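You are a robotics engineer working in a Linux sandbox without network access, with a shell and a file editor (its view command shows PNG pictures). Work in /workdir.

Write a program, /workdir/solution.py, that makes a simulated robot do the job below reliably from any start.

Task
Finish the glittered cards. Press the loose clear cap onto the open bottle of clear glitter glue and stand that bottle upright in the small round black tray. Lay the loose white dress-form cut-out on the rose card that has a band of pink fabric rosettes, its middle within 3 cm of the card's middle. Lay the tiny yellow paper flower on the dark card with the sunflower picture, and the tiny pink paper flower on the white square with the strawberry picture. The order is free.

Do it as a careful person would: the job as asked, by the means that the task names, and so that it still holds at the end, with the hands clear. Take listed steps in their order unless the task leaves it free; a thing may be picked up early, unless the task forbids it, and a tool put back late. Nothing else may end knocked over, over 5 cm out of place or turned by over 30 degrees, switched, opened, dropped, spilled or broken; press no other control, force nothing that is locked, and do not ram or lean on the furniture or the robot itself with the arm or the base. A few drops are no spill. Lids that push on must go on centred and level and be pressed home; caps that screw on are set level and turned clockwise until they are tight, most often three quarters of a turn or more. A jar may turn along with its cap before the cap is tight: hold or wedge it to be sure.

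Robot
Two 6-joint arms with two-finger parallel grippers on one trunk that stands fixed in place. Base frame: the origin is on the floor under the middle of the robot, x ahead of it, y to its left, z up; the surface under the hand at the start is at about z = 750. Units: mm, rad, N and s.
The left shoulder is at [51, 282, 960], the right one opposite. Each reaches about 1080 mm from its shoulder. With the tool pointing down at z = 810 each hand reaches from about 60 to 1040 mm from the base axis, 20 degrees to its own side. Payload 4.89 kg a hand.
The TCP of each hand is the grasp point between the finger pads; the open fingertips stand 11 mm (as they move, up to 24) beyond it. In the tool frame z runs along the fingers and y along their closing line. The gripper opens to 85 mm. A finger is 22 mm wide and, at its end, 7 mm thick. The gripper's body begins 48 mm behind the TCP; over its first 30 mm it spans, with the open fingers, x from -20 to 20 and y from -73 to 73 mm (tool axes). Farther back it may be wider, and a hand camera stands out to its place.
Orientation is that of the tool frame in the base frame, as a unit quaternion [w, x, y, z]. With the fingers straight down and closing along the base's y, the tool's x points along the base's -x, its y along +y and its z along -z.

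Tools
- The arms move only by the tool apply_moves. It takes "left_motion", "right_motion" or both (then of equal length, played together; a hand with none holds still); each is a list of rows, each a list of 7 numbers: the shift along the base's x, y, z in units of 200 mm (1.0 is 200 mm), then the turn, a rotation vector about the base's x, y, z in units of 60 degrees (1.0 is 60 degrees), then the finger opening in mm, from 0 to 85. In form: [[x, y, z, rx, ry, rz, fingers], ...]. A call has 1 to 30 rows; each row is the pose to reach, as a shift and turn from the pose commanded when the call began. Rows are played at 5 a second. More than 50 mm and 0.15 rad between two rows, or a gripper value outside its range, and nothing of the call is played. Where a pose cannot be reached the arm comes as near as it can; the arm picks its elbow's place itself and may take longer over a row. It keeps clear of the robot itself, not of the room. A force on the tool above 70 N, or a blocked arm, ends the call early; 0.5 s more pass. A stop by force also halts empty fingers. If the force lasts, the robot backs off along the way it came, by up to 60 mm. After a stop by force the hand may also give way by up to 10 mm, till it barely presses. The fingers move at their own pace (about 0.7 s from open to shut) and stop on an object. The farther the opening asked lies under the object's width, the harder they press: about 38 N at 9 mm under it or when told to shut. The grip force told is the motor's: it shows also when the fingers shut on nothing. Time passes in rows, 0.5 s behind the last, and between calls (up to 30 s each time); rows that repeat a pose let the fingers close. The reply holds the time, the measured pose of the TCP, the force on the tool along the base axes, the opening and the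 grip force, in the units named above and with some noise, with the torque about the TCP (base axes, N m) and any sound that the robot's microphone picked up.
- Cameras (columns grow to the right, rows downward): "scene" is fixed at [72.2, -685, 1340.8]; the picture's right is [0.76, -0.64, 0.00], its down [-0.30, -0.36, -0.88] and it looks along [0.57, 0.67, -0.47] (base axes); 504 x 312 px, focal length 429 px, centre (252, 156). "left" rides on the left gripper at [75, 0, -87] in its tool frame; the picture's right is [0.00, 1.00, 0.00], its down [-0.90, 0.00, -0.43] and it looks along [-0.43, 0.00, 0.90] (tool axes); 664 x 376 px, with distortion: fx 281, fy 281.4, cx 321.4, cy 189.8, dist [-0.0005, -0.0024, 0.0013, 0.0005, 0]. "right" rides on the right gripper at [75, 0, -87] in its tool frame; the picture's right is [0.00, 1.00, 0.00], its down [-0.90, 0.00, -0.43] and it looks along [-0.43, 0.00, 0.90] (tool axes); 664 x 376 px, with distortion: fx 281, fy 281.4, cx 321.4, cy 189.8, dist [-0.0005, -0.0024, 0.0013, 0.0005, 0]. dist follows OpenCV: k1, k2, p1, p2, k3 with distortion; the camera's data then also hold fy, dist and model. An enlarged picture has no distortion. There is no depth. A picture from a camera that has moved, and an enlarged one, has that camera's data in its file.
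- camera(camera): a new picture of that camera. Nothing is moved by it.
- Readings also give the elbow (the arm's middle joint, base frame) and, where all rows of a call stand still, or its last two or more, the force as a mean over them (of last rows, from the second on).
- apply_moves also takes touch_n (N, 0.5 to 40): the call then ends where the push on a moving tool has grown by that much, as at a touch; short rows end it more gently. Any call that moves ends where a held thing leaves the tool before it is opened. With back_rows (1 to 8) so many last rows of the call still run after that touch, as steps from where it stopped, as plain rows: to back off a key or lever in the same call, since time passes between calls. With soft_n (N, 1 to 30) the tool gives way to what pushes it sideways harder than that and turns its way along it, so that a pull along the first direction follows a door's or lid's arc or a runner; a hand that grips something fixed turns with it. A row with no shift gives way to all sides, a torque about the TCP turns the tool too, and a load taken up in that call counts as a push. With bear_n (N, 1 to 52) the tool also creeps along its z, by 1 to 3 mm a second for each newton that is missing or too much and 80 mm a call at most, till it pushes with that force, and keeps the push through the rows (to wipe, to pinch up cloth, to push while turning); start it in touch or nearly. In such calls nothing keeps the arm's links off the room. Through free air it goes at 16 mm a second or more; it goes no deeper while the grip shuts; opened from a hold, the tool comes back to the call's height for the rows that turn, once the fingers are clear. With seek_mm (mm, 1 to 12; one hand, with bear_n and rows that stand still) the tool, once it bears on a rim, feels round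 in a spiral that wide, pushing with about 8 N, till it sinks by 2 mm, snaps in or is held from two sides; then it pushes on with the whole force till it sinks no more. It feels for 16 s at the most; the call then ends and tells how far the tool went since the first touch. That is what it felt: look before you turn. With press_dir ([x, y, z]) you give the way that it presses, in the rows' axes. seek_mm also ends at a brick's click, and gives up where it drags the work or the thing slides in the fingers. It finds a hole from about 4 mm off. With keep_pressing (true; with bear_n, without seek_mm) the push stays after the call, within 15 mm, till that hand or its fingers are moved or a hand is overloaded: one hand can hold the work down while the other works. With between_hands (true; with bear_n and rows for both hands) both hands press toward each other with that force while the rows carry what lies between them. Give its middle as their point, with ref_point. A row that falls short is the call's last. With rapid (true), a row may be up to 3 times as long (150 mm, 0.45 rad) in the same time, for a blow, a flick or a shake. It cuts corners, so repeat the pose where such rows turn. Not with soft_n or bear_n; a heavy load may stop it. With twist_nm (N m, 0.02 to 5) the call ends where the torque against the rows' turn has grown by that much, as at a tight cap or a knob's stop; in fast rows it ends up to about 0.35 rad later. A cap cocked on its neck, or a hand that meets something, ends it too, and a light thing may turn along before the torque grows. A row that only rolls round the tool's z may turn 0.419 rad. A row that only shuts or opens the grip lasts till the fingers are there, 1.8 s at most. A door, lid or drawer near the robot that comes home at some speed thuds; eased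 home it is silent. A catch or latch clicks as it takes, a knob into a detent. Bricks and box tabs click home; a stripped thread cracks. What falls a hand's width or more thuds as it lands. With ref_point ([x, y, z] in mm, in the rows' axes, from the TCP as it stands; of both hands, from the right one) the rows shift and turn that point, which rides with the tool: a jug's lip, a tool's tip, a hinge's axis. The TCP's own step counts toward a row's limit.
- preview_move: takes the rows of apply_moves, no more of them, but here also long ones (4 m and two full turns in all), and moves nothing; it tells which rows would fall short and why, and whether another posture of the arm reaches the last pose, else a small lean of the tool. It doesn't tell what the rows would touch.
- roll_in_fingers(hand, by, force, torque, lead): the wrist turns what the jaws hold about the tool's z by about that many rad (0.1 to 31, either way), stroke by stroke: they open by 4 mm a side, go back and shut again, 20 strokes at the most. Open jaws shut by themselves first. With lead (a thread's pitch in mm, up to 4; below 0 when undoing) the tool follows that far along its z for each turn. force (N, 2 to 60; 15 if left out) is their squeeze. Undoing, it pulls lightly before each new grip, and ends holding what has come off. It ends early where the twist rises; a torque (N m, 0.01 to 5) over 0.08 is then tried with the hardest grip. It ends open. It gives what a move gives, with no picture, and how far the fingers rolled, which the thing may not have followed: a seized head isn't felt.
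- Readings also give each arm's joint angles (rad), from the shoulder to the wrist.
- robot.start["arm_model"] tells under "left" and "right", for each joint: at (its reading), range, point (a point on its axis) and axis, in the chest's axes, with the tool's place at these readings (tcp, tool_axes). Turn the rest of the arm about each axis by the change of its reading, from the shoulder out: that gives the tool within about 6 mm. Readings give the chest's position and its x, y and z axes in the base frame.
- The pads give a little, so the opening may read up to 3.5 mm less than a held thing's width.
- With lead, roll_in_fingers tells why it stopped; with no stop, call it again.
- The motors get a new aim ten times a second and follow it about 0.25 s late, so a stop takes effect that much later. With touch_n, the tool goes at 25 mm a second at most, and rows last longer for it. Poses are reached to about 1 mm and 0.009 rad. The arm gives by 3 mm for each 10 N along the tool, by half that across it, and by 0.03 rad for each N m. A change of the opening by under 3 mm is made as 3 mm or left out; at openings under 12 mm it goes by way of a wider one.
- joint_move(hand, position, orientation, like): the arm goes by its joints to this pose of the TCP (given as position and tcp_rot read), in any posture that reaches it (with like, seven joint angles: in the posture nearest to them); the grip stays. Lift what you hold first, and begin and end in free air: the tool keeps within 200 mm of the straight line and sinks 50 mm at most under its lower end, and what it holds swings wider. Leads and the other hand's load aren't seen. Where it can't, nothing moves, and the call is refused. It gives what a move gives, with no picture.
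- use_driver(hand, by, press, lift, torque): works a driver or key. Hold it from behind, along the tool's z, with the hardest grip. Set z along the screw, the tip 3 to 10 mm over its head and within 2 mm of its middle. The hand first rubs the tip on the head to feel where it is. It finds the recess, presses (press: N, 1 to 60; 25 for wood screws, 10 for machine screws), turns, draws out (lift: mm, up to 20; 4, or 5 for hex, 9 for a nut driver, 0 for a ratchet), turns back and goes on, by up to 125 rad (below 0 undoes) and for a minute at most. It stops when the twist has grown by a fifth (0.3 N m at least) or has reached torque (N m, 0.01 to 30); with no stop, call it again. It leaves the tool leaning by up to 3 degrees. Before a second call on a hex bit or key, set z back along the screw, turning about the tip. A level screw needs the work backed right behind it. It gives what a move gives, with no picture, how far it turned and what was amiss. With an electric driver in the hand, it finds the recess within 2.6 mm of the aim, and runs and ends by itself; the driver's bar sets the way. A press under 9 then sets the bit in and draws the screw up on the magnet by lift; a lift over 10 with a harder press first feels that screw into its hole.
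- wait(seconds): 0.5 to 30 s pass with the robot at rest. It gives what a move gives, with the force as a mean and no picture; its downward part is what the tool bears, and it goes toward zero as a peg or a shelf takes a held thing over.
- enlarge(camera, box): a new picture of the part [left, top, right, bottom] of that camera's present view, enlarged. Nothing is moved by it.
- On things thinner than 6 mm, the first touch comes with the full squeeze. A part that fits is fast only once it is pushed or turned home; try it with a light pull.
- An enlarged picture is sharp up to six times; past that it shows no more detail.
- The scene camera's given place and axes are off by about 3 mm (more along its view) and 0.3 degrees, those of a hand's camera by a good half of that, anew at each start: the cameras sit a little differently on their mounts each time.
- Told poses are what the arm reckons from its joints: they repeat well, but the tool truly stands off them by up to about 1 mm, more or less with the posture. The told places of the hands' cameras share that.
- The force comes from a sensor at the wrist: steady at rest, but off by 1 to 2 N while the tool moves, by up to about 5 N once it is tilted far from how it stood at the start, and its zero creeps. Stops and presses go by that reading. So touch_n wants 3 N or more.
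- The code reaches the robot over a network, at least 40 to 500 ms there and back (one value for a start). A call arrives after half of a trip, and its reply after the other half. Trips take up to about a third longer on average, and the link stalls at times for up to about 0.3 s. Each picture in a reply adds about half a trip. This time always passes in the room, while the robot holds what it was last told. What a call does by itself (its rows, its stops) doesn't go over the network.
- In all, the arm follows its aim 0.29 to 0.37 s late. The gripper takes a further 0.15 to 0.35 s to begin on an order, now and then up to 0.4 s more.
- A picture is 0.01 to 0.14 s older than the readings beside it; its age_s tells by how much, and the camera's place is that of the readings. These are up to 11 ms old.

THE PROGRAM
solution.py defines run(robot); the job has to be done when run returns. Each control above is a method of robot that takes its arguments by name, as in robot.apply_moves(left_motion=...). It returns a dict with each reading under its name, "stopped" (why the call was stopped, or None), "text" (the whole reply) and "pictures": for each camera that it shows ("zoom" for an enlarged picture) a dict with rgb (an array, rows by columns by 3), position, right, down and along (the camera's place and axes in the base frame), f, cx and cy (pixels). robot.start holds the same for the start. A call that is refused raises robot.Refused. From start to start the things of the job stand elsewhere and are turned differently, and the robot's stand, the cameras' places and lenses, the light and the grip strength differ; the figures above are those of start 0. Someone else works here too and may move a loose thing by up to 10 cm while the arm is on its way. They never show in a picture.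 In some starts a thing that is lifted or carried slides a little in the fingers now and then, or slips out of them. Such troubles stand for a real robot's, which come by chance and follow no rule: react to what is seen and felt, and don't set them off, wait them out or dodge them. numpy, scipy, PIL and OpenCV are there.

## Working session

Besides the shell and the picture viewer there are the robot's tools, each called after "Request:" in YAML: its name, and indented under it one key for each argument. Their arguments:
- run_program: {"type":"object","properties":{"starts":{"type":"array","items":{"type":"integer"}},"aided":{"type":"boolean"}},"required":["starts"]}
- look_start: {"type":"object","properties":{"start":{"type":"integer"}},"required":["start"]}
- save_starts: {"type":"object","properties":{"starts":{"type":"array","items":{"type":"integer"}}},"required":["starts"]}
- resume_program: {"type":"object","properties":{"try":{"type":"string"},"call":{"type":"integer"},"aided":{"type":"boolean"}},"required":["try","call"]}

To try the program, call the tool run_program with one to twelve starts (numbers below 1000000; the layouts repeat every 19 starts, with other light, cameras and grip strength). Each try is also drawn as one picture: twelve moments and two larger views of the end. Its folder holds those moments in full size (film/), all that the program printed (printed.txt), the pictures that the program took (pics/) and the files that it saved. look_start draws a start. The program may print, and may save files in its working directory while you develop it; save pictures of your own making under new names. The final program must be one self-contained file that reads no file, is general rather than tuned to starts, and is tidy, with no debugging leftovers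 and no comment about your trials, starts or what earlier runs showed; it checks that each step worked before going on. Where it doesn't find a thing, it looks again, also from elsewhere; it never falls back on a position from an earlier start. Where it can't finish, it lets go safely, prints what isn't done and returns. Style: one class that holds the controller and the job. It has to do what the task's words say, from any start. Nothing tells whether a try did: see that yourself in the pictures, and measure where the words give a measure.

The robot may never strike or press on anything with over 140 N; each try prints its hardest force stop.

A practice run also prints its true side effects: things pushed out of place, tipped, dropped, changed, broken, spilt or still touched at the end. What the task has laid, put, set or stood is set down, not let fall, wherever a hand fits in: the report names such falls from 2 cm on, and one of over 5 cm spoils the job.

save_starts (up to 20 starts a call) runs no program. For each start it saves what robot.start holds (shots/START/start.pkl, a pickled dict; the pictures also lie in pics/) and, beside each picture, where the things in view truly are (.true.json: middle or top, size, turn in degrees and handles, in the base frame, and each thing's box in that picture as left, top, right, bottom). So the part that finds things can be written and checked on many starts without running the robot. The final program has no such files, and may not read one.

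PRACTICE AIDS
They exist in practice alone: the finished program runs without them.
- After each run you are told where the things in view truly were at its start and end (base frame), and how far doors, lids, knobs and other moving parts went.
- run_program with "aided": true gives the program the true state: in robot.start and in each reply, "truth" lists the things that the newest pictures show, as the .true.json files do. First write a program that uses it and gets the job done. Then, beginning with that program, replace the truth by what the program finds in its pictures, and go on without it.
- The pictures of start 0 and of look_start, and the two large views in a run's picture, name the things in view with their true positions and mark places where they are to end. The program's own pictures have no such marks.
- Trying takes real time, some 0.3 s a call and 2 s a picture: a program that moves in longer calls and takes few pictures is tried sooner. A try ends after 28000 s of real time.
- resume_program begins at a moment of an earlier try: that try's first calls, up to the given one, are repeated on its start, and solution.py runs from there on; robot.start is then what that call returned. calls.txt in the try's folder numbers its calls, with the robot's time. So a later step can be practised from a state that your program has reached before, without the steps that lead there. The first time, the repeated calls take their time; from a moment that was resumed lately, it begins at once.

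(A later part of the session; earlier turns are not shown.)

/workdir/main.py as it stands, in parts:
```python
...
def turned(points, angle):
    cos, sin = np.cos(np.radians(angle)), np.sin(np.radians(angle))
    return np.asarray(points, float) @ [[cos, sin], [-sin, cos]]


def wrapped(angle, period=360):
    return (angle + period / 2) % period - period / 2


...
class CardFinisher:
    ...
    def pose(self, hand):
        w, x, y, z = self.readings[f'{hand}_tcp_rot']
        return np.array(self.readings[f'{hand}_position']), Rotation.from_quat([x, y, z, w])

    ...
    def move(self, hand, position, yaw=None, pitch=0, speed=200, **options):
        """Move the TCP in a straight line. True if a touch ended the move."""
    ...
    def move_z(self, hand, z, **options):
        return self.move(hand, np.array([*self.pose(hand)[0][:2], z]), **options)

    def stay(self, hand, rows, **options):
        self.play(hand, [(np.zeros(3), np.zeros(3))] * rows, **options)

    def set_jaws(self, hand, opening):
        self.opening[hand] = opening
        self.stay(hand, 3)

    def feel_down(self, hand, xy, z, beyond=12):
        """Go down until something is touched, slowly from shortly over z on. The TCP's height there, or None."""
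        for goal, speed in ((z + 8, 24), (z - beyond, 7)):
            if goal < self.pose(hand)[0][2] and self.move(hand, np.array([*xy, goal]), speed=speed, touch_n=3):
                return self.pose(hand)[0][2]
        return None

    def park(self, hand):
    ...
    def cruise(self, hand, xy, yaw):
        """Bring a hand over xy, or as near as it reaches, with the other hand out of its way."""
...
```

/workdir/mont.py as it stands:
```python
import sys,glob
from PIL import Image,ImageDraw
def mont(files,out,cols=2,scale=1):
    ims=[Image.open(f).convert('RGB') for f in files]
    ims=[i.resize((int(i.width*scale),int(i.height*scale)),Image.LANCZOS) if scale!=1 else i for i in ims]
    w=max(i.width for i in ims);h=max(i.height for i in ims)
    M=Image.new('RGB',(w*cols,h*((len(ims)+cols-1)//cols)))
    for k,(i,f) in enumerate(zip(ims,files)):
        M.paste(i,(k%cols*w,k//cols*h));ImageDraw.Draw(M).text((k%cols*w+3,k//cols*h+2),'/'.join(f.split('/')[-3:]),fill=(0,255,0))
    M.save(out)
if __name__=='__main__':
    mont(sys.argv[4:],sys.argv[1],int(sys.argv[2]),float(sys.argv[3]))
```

View /tmp/a.png

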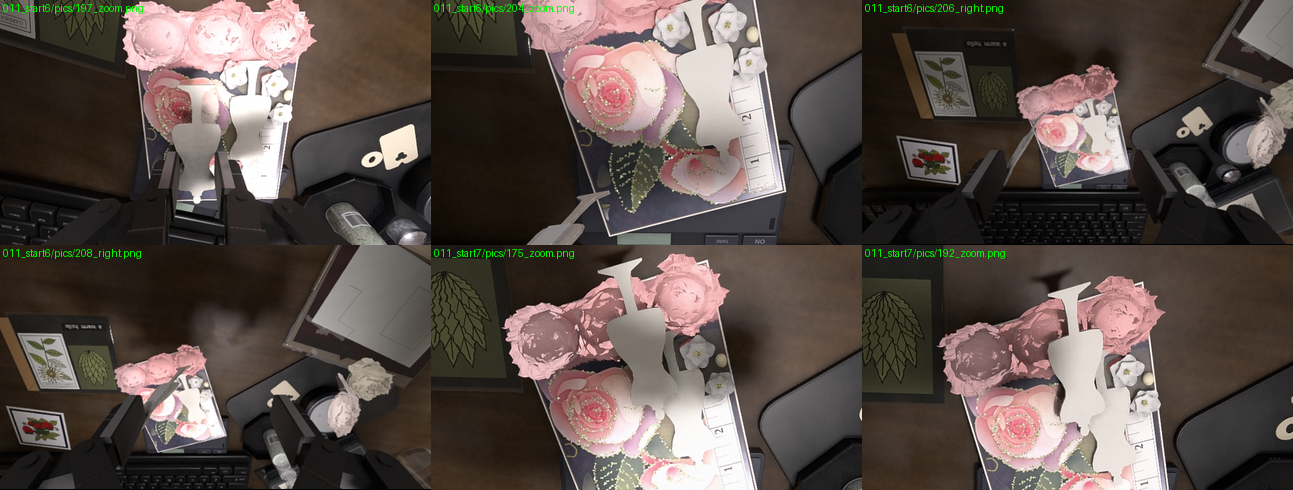

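```bash
cd /workdir; grep -n " 34[0-9]\.\| 35[0-9]\." runs/011_start6/calls.txt | cut -c1-150 | head -20; head -3 runs/011_start6/calls.txt | cut -c1-200
```

```text
159:159 340.8 s apply_moves
160:160 341.8 s apply_moves
161:161 344.2 s apply_moves
162:162 345.8 s apply_moves
163:163 348.9 s apply_moves
164:164 349.0 s enlarge
165:165 350.9 s apply_moves
166:166 353.0 s apply_moves
167:167 354.7 s apply_moves
168:168 356.1 s apply_moves
169:169 357.7 s apply_moves
170:170 359.7 s apply_moves
171:171 359.8 s enlarge
1 3.9 s apply_moves
2 6.3 s apply_moves
3 9.0 s apply_moves
```

```bash
cd /workdir; cat > solution.py <<'EOF'
import numpy as np
def run(robot):
    def st(tag,r):
        t=[t for t in r.get('truth') or [] if 'dress' in t['name']]
        print(tag,r['right_position'],r['right_finger_gap'],r['right_grasp_force'],r['right_contact_force'],[(x.get('centre'),x.get('yaw'),x.get('tilt')) for x in t])
    def mv(d,g,n=3,**k):
        r=robot.apply_moves(right_motion=[[d[0]/200*(i+1)/n,d[1]/200*(i+1)/n,d[2]/200*(i+1)/n,0,0,0,g] for i in range(n)],**k); st((d,g),r); return r
    robot.enlarge(camera='right',box=[222,170,422,283])
    mv((0,0,20),36.4)
    robot.enlarge(camera='right',box=[222,170,422,283])
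    mv((0,0,50),36.4)
    robot.enlarge(camera='right',box=[222,170,422,283])
    robot.enlarge(camera='scene',box=[230,110,430,234])
EOF
```

```text
(no output)
```

Request:
resume_program:
  try: "011_start6"
  call: 167
  aided: true

```text
start 6: the program ran to its end; ended at 358 s after 6 calls; force stops 0; side effects: dress form is still touched; picture: runs/012_start6/film.png
truly, at the start (base frame, mm): glitter glue bottle middle [464.0, -351.0, 791.0], turned 151.0 degrees; paint tray top [784.0, 117.0, 757.0], turned -90.0 degrees; chipboard dress form middle [438.0, 30.0, 752.0], turned -90.0 degrees; rose card middle [725.0, -22.0, 758.0], turned -74.0 degrees; paper flower middle [480.0, -70.0, 753.0], turned -90.0 degrees; sunflower card middle [658.0, -149.0, 751.0], turned -92.0 degrees; strawberry card topper middle [776.0, -234.0, 750.0], turned -100.0 degrees; left trim rosette middle [661.0, -1.0, 760.0]; middle trim rosette middle [671.0, -37.0, 761.0]; blush rosette middle [722.0, 190.0, 786.0]; chipboard tag middle [710.0, 127.0, 756.0], turned -90.0 degrees; paper pad middle [564.0, 196.0, 752.0], turned -109.0 degrees; chipboard ring middle [725.0, 113.0, 756.0], turned -90.0 degrees; powder jar lid middle [728.0, 180.0, 776.0], turned -90.0 degrees; card kit pack middle [612.0, 221.0, 756.0], turned -109.0 degrees; front flap middle [722.0, -16.0, 760.0], turned to -0.0 degrees (shut 0.0, open 175.0)
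truly, at the end (base frame, mm): glitter glue bottle middle [783.0, 118.0, 798.0], turned 153.0 degrees; paint tray top [784.0, 117.0, 757.0], turned -90.0 degrees; chipboard dress form middle [761.0, -44.0, 811.0], turned 147.0 degrees; rose card middle [726.0, -22.0, 758.0], turned -74.0 degrees; paper flower middle [480.0, -70.0, 753.0], turned -90.0 degrees; sunflower card middle [658.0, -149.0, 751.0], turned -91.0 degrees; paper flower middle [380.0, -70.0, 753.0], turned -90.0 degrees; strawberry card topper middle [776.0, -234.0, 750.0], turned -100.0 degrees; front flap middle [722.0, -16.0, 760.0], turned to -0.0 degrees (shut 0.0, open 175.0); letter scale middle [785.0, -11.0, 755.0], turned -90.0 degrees; middle trim rosette middle [671.0, -37.0, 761.0]; right trim rosette middle [683.0, -75.0, 762.0]; scale tare key middle [814.0, 16.0, 760.0], slid to -0.0 (shut 0.0, open 1.0); space key middle [843.0, -48.0, 770.0], slid to -0.0 (shut 0.0, open 3.0); left trim rosette middle [661.0, -1.0, 760.0]; scale on key middle [814.0, 40.0, 760.0], slid to -0.0 (shut 0.0, open 1.0)
truly, parts that move: front flap turns from 0 (shut) to 175 (open) degrees: -0 at the start, -0 to -0 on the way, -0 at the end; punch lever turns from 0 (shut) to 20 (open) degrees: -0 at the start, -0 to -0 on the way, -0 at the end; punch ram slides from 0 (shut) to 16 (open) mm: -0 at the start, -0 to -0 on the way, -0 at the end; control key slides from 0 (shut) to 3 (open) mm: -0 at the start, -0 to -0 on the way, -0 at the end; fn key slides from 0 (shut) to 3 (open) mm: -0 at the start, -0 to -0 on the way, -0 at the end; shift key slides from 0 (shut) to 3 (open) mm: -0 at the start, -0 to -0 on the way, -0 at the end; scale on key slides from 0 (shut) to 1 (open) mm: -0 at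 the start, -0 to -0 on the way, -0 at the end; caps lock key slides from 0 (shut) to 3 (open) mm: -0 at the start, -0 to -0 on the way, -0 at the end
((0, 0, 20), 36.4) [748.6, -31.3, 806.0] 36.4 0.1 [0.4, -0.9, -0.5] [([740.0, -45.0, 778.0], -62.0, 61)]
((0, 0, 50), 36.4) [748.5, -31.2, 855.8] 36.4 0.0 [0.2, -0.9, -0.3] [([761.0, -45.0, 811.0], 172.0, 91)]
```

```bash
cd /workdir; ls runs/012_start6/pics/*.png; python mont.py /tmp/a.png 2 0.9 runs/012_start6/pics/*zoom.png
```

```text
runs/012_start6/pics/202_zoom.png
runs/012_start6/pics/204_zoom.png
runs/012_start6/pics/206_zoom.png
runs/012_start6/pics/207_zoom.png
```

View /tmp/a.png

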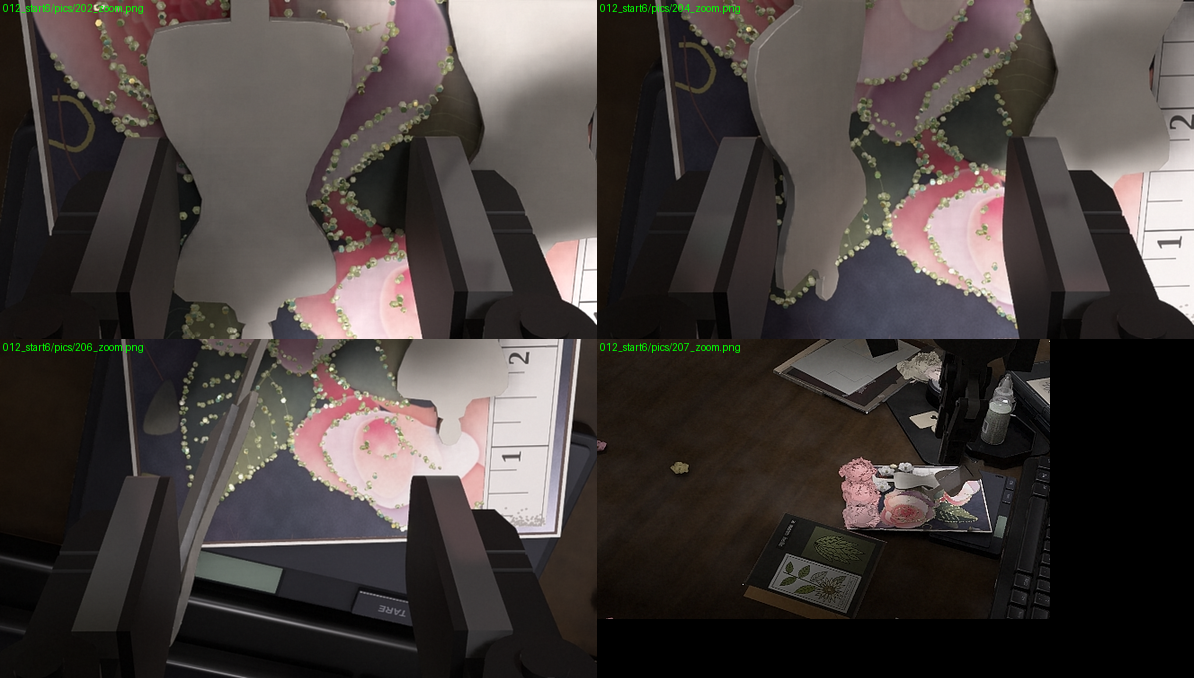

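```bash
cd /workdir; cat > exp1.txt <<'EOF'

class Exp(CardFinisher):
    def true(self):
        t=[t for t in self.readings.get('truth') or [] if 'dress form' in t['name'] and t['centre'][0]<680]
        return (np.array(t[0]['centre']), t[0]['yaw']+90, t[0]['tilt']) if t else None
    def work(self):
        f=open('log.txt','w'); rng=np.random.default_rng(1); h='left'
        self.park('right')
        c,a,_=[(np.array(t['centre']), t['yaw']+90, 0) for t in self.robot.start['truth'] if 'dress form' in t['name']][0]
        home=c[:2].copy()
        self.cruise(h,home,0)
        for i in range(N):
            along,closing,tips=CONF[i%len(CONF)]
            xy=c[:2]+turned((along,0),a)+rng.uniform(-2,2,2); yaw=wrapped(a,180)+rng.uniform(-2,2)
            self.opening[h]=45
            self.move(h,np.array([*xy,800]),yaw)
            self.move(h,np.array([*xy,771.6+tips+rng.uniform(-.4,.4)]),yaw,speed=60)
            self.set_jaws(h,closing)
            g=self.readings['left_finger_gap'],self.readings['left_grasp_force']
            try:
                self.move_z(h,790,speed=50)
                self.move(h,np.array([*(home+turned((along,0),a)+rng.uniform(-10,10,2)),790]),rng.uniform(-10,10),speed=15)
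                t1=self.true()
                self.feel_down(h,self.pose(h)[0][:2],768)
                self.set_jaws(h,g[0]+12)
                self.move_z(h,805,speed=40)
            except RuntimeError as e:
                print(i,'err',str(e)[-70:],file=f,flush=True); self.set_jaws(h,45); self.move_z(h,805)
            t=self.true()
            print(i,CONF[i%len(CONF)],g,t1 and t1[2],'STUCK' if t[0][2]>755 else '',t,file=f,flush=True)
            if t[0][2]>755:
                for k in range(4):
                    self.feel_down(h,self.pose(h)[0][:2],776); self.set_jaws(h,60); self.move_z(h,805,speed=40)
                    t=self.true(); print('   retry',t,file=f,flush=True)
                    if t[0][2]<755: break
                else: return
            c,a,_=t
def run(robot): Exp(robot).work()
EOF
(cat main.py; echo "N=60; CONF=[(10,16,1),(10,22,1),(-12,20,1)]"; cat exp1.txt) > solution.py
```

```text
(no output)
```

Request:
run_program:
  starts: [6,0]
  aided: true

```text
start 6: the program ran to its end; ended at 223 s after 139 calls; force stops 0; side effects: none; picture: runs/013_start6/film.png
truly, at the start (base frame, mm): glitter glue bottle middle [464.0, -351.0, 791.0], turned 151.0 degrees; paint tray top [784.0, 117.0, 757.0], turned -90.0 degrees; chipboard dress form middle [438.0, 30.0, 752.0], turned -90.0 degrees; rose card middle [725.0, -22.0, 758.0], turned -74.0 degrees; paper flower middle [480.0, -70.0, 753.0], turned -90.0 degrees; sunflower card middle [658.0, -149.0, 751.0], turned -92.0 degrees; strawberry card topper middle [776.0, -234.0, 750.0], turned -100.0 degrees; left trim rosette middle [661.0, -1.0, 760.0]; middle trim rosette middle [671.0, -37.0, 761.0]; blush rosette middle [722.0, 190.0, 786.0];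 chipboard tag middle [710.0, 127.0, 756.0], turned -90.0 degrees; paper pad middle [564.0, 196.0, 752.0], turned -109.0 degrees; chipboard ring middle [725.0, 113.0, 756.0], turned -90.0 degrees; powder jar lid middle [728.0, 180.0, 776.0], turned -90.0 degrees; card kit pack middle [612.0, 221.0, 756.0], turned -109.0 degrees; front flap middle [722.0, -16.0, 760.0], turned to -0.0 degrees (shut 0.0, open 175.0)
truly, at the end (base frame, mm): glitter glue bottle middle [464.0, -351.0, 791.0], turned 151.0 degrees; paint tray top [784.0, 117.0, 757.0], turned -90.0 degrees; chipboard dress form middle [433.0, 7.0, 764.0], turned 1.0 degrees; paper flower middle [480.0, -70.0, 753.0], turned -90.0 degrees; sunflower card middle [658.0, -149.0, 751.0], turned -92.0 degrees; strawberry card topper middle [776.0, -234.0, 750.0], turned -100.0 degrees; paper pad middle [564.0, 196.0, 752.0], turned -109.0 degrees; left trim rosette middle [661.0, -1.0, 760.0]; middle trim rosette middle [671.0, -37.0, 761.0]; right trim rosette middle [683.0, -74.0, 762.0]; card kit pack middle [612.0, 221.0, 756.0], turned -109.0 degrees; glitter glue cap middle [400.0, -250.0, 760.0], turned -90.0 degrees; front flap middle [722.0, -16.0, 760.0], turned to -0.0 degrees (shut 0.0, open 175.0); chipboard tag middle [710.0, 127.0, 756.0], turned -90.0 degrees; sealed kraft envelope middle [659.0, -161.0, 750.0], turned -92.0 degrees; chipboard ring middle [725.0, 113.0, 756.0], turned -90.0 degrees
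truly, parts that move: front flap turns from 0 (shut) to 175 (open) degrees: -0 at the start, -0 to -0 on the way, -0 at the end

start 0: the program ran to its end; ended at 145 s after 86 calls; force stops 0; side effects: dress form is still touched; picture: runs/013_start0/film.png
truly, at the start (base frame, mm): glitter glue bottle middle [467.0, -156.0, 791.0], turned -171.0 degrees; paint tray top [884.0, 167.0, 757.0], turned -90.0 degrees; chipboard dress form middle [538.0, 80.0, 752.0], turned -90.0 degrees; rose card middle [825.0, 28.0, 758.0], turned -74.0 degrees; paper flower middle [580.0, -20.0, 753.0], turned -90.0 degrees; sunflower card middle [758.0, -99.0, 751.0], turned -92.0 degrees; paper flower middle [480.0, -20.0, 753.0], turned -90.0 degrees; strawberry card topper middle [876.0, -184.0, 750.0], turned -100.0 degrees; paper pad middle [664.0, 246.0, 752.0], turned -110.0 degrees; card kit pack middle [712.0, 271.0, 756.0], turned -110.0 degrees; punch lever middle [718.0, 425.0, 806.0], turned to -0.0 degrees (shut 0.0, open 20.0); cream rosette middle [786.0, 273.0, 767.0]; blush rosette middle [822.0, 240.0, 786.0]; old card front middle [705.0, -415.0, 750.0], turned -94.0 degrees; chiffon rosette middle [608.0, -331.0, 755.0]; punch ram middle [715.0, 425.0, 786.0], slid to -0.0 (shut 0.0, open 16.0)
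truly, at the end (base frame, mm): glitter glue bottle middle [467.0, -156.0, 791.0], turned -171.0 degrees; paint tray top [884.0, 167.0, 757.0], turned -90.0 degrees; chipboard dress form middle [530.0, 68.0, 775.0], turned 114.0 degrees; paper flower middle [580.0, -20.0, 753.0], turned -90.0 degrees; sunflower card middle [758.0, -99.0, 751.0], turned -92.0 degrees; strawberry card topper middle [876.0, -184.0, 750.0], turned -100.0 degrees; paper pad middle [664.0, 246.0, 752.0], turned -110.0 degrees; left trim rosette middle [761.0, 49.0, 760.0]; middle trim rosette middle [771.0, 13.0, 761.0]; card kit pack middle [712.0, 271.0, 756.0], turned -110.0 degrees; right trim rosette middle [783.0, -25.0, 762.0]; glitter glue cap middle [500.0, -200.0, 760.0], turned -90.0 degrees; chipboard tag middle [810.0, 176.0, 756.0], turned -90.0 degrees; front flap middle [822.0, 34.0, 760.0], turned to -0.0 degrees (shut 0.0, open 175.0); sealed kraft envelope middle [759.0, -111.0, 750.0], turned -92.0 degrees; chipboard ring middle [825.0, 162.0, 756.0], turned -90.0 degrees
truly, parts that move: punch lever turns from 0 (shut) to 20 (open) degrees: -0 at the start, -0 to -0 on the way, -0 at the end; punch ram slides from 0 (shut) to 16 (open) mm: -0 at the start, -0 to -0 on the way, -0 at the end; front flap turns from 0 (shut) to 175 (open) degrees: -0 at the start, -0 to -0 on the way, -0 at the end
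```

```bash
cd /workdir; cat runs/013_start6/log.txt runs/013_start0/log.txt | sed 's/array//'
```

```text
0 (10, 16, 1) (24.8, 31.8) 1  (([434.,  28., 752.]), 6.0, 0)
1 (10, 22, 1) (24.8, 17.4) 2  (([439.,  27., 752.]), 6.0, 0)
2 (-12, 20, 1) (29.2, 26.3) 1  (([434.,  25., 752.]), 6.0, 0)
3 (10, 16, 1) (25.2, 31.2) 0  (([443.,  33., 752.]), -5.0, 0)
4 (10, 22, 1) (25.6, 17.0) 0  (([442.,  34., 752.]), 0.0, 0)
5 (-12, 20, 1) (29.2, 26.0) 1  (([428.,  35., 752.]), 10.0, 0)
6 (10, 16, 1) (24.4, 30.9) 1  (([437.,  38., 752.]), -7.0, 0)
7 (10, 22, 1) (25.2, 17.7) 1  (([443.,  25., 752.]), -10.0, 0)
8 (-12, 20, 1) (29.2, 31.3) 1  (([433.,  21., 752.]), 1.0, 0)
9 (10, 16, 1) (24.4, 31.3) 1  (([440.,  35., 752.]), 9.0, 0)
10 (10, 22, 1) (25.6, 18.5) 3 STUCK (([438.,  40., 771.]), -60.0, 87)
   retry (([439.,  54., 752.]), 2.0, 0)
11 (-12, 20, 1) (29.2, 26.4) 2  (([431.,  33., 752.]), -8.0, 0)
12 (10, 16, 1) (26.0, 27.6) 2 STUCK (([436.,   6., 768.]), -76.0, 88)
   retry (([433.,   7., 764.]), 91.0, 90)
   retry (([433.,   7., 764.]), 91.0, 90)
   retry (([433.,   7., 764.]), 91.0, 90)
   retry (([433.,   7., 764.]), 91.0, 90)
0 (10, 16, 1) (24.4, 29.6) 1  (([534.,  77., 752.]), 7.0, 0)
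1 (10, 22, 1) (24.9, 18.1) 1  (([539.,  77., 752.]), 6.0, 0)
2 (-12, 20, 1) (29.1, 33.1) 1  (([532.,  76., 752.]), 7.0, 0)
3 (10, 16, 1) (25.5, 31.7) 1  (([545.,  83., 752.]), -6.0, 0)
4 (10, 22, 1) (25.5, 18.5) 4 STUCK (([543., 103., 773.]), 77.0, 88)
   retry (([545.,  85., 752.]), 184.0, 180)
5 (-12, 20, 1) (20.7, 0.6) 176  (([528.,  82., 752.]), 186.0, 180)
6 (10, 16, 1) (29.1, 38.2) 179 STUCK (([531.,  75., 769.]), 201.0, 135)
   retry (([531.,  67., 774.]), 204.0, 135)
   retry (([530.,  68., 775.]), 205.0, 134)
   retry (([530.,  68., 774.]), 204.0, 134)
   retry (([530.,  68., 775.]), 204.0, 135)
```

```bash
cd /workdir; cat > exp1.txt <<'EOF'

class Exp(CardFinisher):
    def true(self):
        t=[t for t in self.readings.get('truth') or [] if 'dress form' in t['name'] and t['centre'][0]<680]
        return (np.array(t[0]['centre']), t[0]['yaw']+90, t[0]['tilt']) if t else None
    def follows(self,h):
        self.set_jaws(h,36); a=self.true(); self.set_jaws(h,50); b=self.true()
        return np.linalg.norm(a[0]-b[0])>2.5 or abs(a[1]-b[1])>6
    def work(self):
        f=open('log.txt','w'); rng=np.random.default_rng(int(self.robot.start['right_position'][2]*10)); h='left'
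        self.park('right')
        c,a,_=[(np.array(t['centre']), t['yaw']+90, 0) for t in self.robot.start['truth'] if 'dress form' in t['name']][0]
        home=c[:2].copy()
        self.cruise(h,home,0)
        for i in range(N):
            along,closing,tips=CONF[i%len(CONF)]
            e=rng.uniform(-2,2,2)
            xy=c[:2]+turned((along,0),a)+e; yaw=wrapped(a,180)+rng.uniform(-2,2)
            self.opening[h]=45
            self.move(h,np.array([*xy,790]),yaw)
            self.move(h,np.array([*xy,771.6+tips+rng.uniform(-.4,.4)]),yaw,speed=60)
            self.set_jaws(h,closing)
            g=self.readings['left_finger_gap'],self.readings['left_grasp_force'],self.readings['left_contact_force'][2]
            t1=None
            try:
                self.move_z(h,790,speed=50)
                self.move(h,np.array([*(home+turned((along,0),a)+rng.uniform(-10,10,2)),790]),rng.uniform(-10,10),speed=15)
                t1=self.true()
                self.feel_down(h,self.pose(h)[0][:2],768)
            except RuntimeError as e:
                print(i,'err',str(e)[-70:],file=f,flush=True)
            z=self.pose(h)[0][2]
            stuck=self.follows(h)
            print(i,CONF[i%len(CONF)],g,'tilt',t1 and t1[2],'z',z,'STUCK' if stuck else 'free',np.round(e,1),file=f,flush=True)
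            for k in range(8):
                if not stuck: break
                trick=(i+k)%3
                if trick==0: self.stay(h,4,bear_n=8); self.move_z(h,z)
                if trick==1: self.set_jaws(h,16)
                if trick==2: self.set_jaws(h,36); self.move_z(h,z+3); self.move_z(h,z-0.5)
                stuck=self.follows(h)
                print('   trick',trick,stuck,self.true(),file=f,flush=True)
            self.move_z(h,790,speed=40)
            c,a,t=self.true()
            if t>10: print('dead',c,t,file=f,flush=True); return
def run(robot): Exp(robot).work()
EOF
(cat main.py; echo "N=48; CONF=[(10,16,1),(10,23,1),(-12,26,1),(-12,18,1),(10,16,2.5),(-12,26,2.5)]"; cat exp1.txt) > solution.py
```

```text
(no output)
```

Request:
run_program:
  starts: [6,0]
  aided: true

```text
start 6: the program crashed; ended at 38 s after 23 calls; force stops 0; side effects: dress form is still touched; picture: runs/014_start6/film.png
truly, at the start (base frame, mm): glitter glue bottle middle [464.0, -351.0, 791.0], turned 151.0 degrees; paint tray top [784.0, 117.0, 757.0], turned -90.0 degrees; chipboard dress form middle [438.0, 30.0, 752.0], turned -90.0 degrees; rose card middle [725.0, -22.0, 758.0], turned -74.0 degrees; paper flower middle [480.0, -70.0, 753.0], turned -90.0 degrees; sunflower card middle [658.0, -149.0, 751.0], turned -92.0 degrees; strawberry card topper middle [776.0, -234.0, 750.0], turned -100.0 degrees; left trim rosette middle [661.0, -1.0, 760.0]; middle trim rosette middle [671.0, -37.0, 761.0]; blush rosette middle [722.0, 190.0, 786.0]; chipboard tag middle [710.0, 127.0, 756.0], turned -90.0 degrees; paper pad middle [564.0, 196.0, 752.0], turned -109.0 degrees; chipboard ring middle [725.0, 113.0, 756.0], turned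 -90.0 degrees; powder jar lid middle [728.0, 180.0, 776.0], turned -90.0 degrees; card kit pack middle [612.0, 221.0, 756.0], turned -109.0 degrees; front flap middle [722.0, -16.0, 760.0], turned to -0.0 degrees (shut 0.0, open 175.0)
truly, at the end (base frame, mm): glitter glue bottle middle [464.0, -351.0, 791.0], turned 151.0 degrees; paint tray top [784.0, 117.0, 757.0], turned -90.0 degrees; chipboard dress form middle [442.0, 41.0, 752.0], turned -100.0 degrees; paper flower middle [480.0, -70.0, 753.0], turned -90.0 degrees; sunflower card middle [658.0, -149.0, 751.0], turned -92.0 degrees; strawberry card topper middle [776.0, -234.0, 750.0], turned -100.0 degrees; paper pad middle [564.0, 196.0, 752.0], turned -109.0 degrees; left trim rosette middle [661.0, -1.0, 760.0]; middle trim rosette middle [671.0, -37.0, 761.0]; card kit pack middle [612.0, 221.0, 756.0], turned -109.0 degrees; right trim rosette middle [683.0, -74.0, 762.0]; chipboard tag middle [710.0, 127.0, 756.0], turned -90.0 degrees; front flap middle [722.0, -16.0, 760.0], turned to -0.0 degrees (shut 0.0, open 175.0); chipboard ring middle [725.0, 113.0, 756.0], turned -90.0 degrees; sealed kraft envelope middle [659.0, -161.0, 750.0], turned -92.0 degrees; glitter glue cap middle [400.0, -250.0, 760.0], turned -90.0 degrees
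truly, parts that move: front flap turns from 0 (shut) to 175 (open) degrees: -0 at the start, -0 to -0 on the way, -0 at the end
Traceback (most recent call last):
  File "solution.py", line 881, in run
    def run(robot): Exp(robot).work()
                    ~~~~~~~~~~~~~~~^^
  File "solution.py", line 874, in work
    if trick==1: self.set_jaws(h,16)
                 ~~~~~~~~~~~~~^^^^^^
  File "solution.py", line 208, in set_jaws
    self.stay(hand, 3)
    ~~~~~~~~~^^^^^^^^^
  File "solution.py", line 204, in stay
    self.play(hand, [(np.zeros(3), np.zeros(3))] * rows, **options)
    ~~~~~~~~~^^^^^^^^^^^^^^^^^^^^^^^^^^^^^^^^^^^^^^^^^^^^^^^^^^^^^^
  File "solution.py", line 173, in play
    raise RuntimeError(f'the {hand} hand was stopped: {stopped}')
RuntimeError: the left hand was stopped: stopped in row 3 (left hand): the held thing left the tool; the commanded pose is now the measured one

start 0: the program ran to its end; ended at 166 s after 104 calls; force stops 0; side effects: dress form is still touched; picture: runs/014_start0/film.png
truly, at the start (base frame, mm): glitter glue bottle middle [467.0, -156.0, 791.0], turned -171.0 degrees; paint tray top [884.0, 167.0, 757.0], turned -90.0 degrees; chipboard dress form middle [538.0, 80.0, 752.0], turned -90.0 degrees; rose card middle [825.0, 28.0, 758.0], turned -74.0 degrees; paper flower middle [580.0, -20.0, 753.0], turned -90.0 degrees; sunflower card middle [758.0, -99.0, 751.0], turned -92.0 degrees; paper flower middle [480.0, -20.0, 753.0], turned -90.0 degrees; strawberry card topper middle [876.0, -184.0, 750.0], turned -100.0 degrees; paper pad middle [664.0, 246.0, 752.0], turned -110.0 degrees; card kit pack middle [712.0, 271.0, 756.0], turned -110.0 degrees; punch lever middle [718.0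, 425.0, 806.0], turned to -0.0 degrees (shut 0.0, open 20.0); cream rosette middle [786.0, 273.0, 767.0]; blush rosette middle [822.0, 240.0, 786.0]; old card front middle [705.0, -415.0, 750.0], turned -94.0 degrees; chiffon rosette middle [608.0, -331.0, 755.0]; punch ram middle [715.0, 425.0, 786.0], slid to -0.0 (shut 0.0, open 16.0)
truly, at the end (base frame, mm): glitter glue bottle middle [467.0, -156.0, 791.0], turned -171.0 degrees; paint tray top [884.0, 167.0, 757.0], turned -90.0 degrees; chipboard dress form middle [545.0, 63.0, 761.0], turned -93.0 degrees; paper flower middle [580.0, -20.0, 753.0], turned -90.0 degrees; sunflower card middle [758.0, -99.0, 751.0], turned -92.0 degrees; strawberry card topper middle [876.0, -184.0, 750.0], turned -100.0 degrees; paper pad middle [664.0, 246.0, 752.0], turned -110.0 degrees; left trim rosette middle [761.0, 49.0, 760.0]; middle trim rosette middle [771.0, 13.0, 761.0]; card kit pack middle [712.0, 271.0, 756.0], turned -110.0 degrees; right trim rosette middle [783.0, -25.0, 762.0]; front flap middle [822.0, 34.0, 760.0], turned to -0.0 degrees (shut 0.0, open 175.0); chipboard tag middle [810.0, 176.0, 756.0], turned -90.0 degrees; sealed kraft envelope middle [759.0, -111.0, 750.0], turned -92.0 degrees; chipboard ring middle [825.0, 162.0, 756.0], turned -90.0 degrees; glitter glue cap middle [500.0, -200.0, 760.0], turned -90.0 degrees
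truly, parts that move: punch lever turns from 0 (shut) to 20 (open) degrees: -0 at the start, -0 to -0 on the way, -0 at the end; punch ram slides from 0 (shut) to 16 (open) mm: -0 at the start, -0 to -0 on the way, -0 at the end; front flap turns from 0 (shut) to 175 (open) degrees: -0 at the start, -0 to -0 on the way, -0 at the end
```

```bash
cd /workdir; cat runs/014_start*/log.txt | grep -B0 "STUCK\|trick\|dead\|err" | sed 's/array//' | cut -c1-110; cat runs/014_start*/log.txt | grep "^[0-9]* (" | awk '{k=$2$3$4; n[k]++; if($0~/STUCK/)s[k]++} END{for(k in n) print k,n[k],s[k]+0}' | sort; head -12 runs/014_start6/log.txt
```

```text
6 (10, 16, 1) (24.9, 29.6, 5.2) tilt 2 z 774.2 STUCK [-0.3 -1.1]
   trick 0 True (([544.,  66., 753.]), 1.0, 8)
   trick 1 True (([544.,  66., 753.]), 1.0, 9)
   trick 2 True (([544.,  66., 753.]), 1.0, 11)
   trick 0 True (([544.,  66., 753.]), 1.0, 9)
   trick 1 True (([545.,  66., 753.]), 1.0, 8)
   trick 2 True (([545.,  66., 753.]), 1.0, 10)
   trick 0 True (([545.,  66., 753.]), 1.0, 8)
   trick 1 True (([545.,  66., 753.]), 1.0, 9)
dead [545.  63. 761.] 42
--
1 (10, 23, 1) (25.6, 17.5, 4.6) tilt 3 z 774.5 STUCK [-1.  -1.4]
(-12,18,1) 1 0
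(-12,26,1) 1 0
(-12,26,2.5) 1 0
(10,16,1) 3 1
(10,16,2.5) 1 0
(10,23,1) 2 1
0 (10, 16, 1) (25.2, 31.3, 3.3) tilt 1 z 774.2 free [1.4 1.5]
1 (10, 23, 1) (25.6, 17.5, 4.6) tilt 3 z 774.5 STUCK [-1.  -1.4]
```

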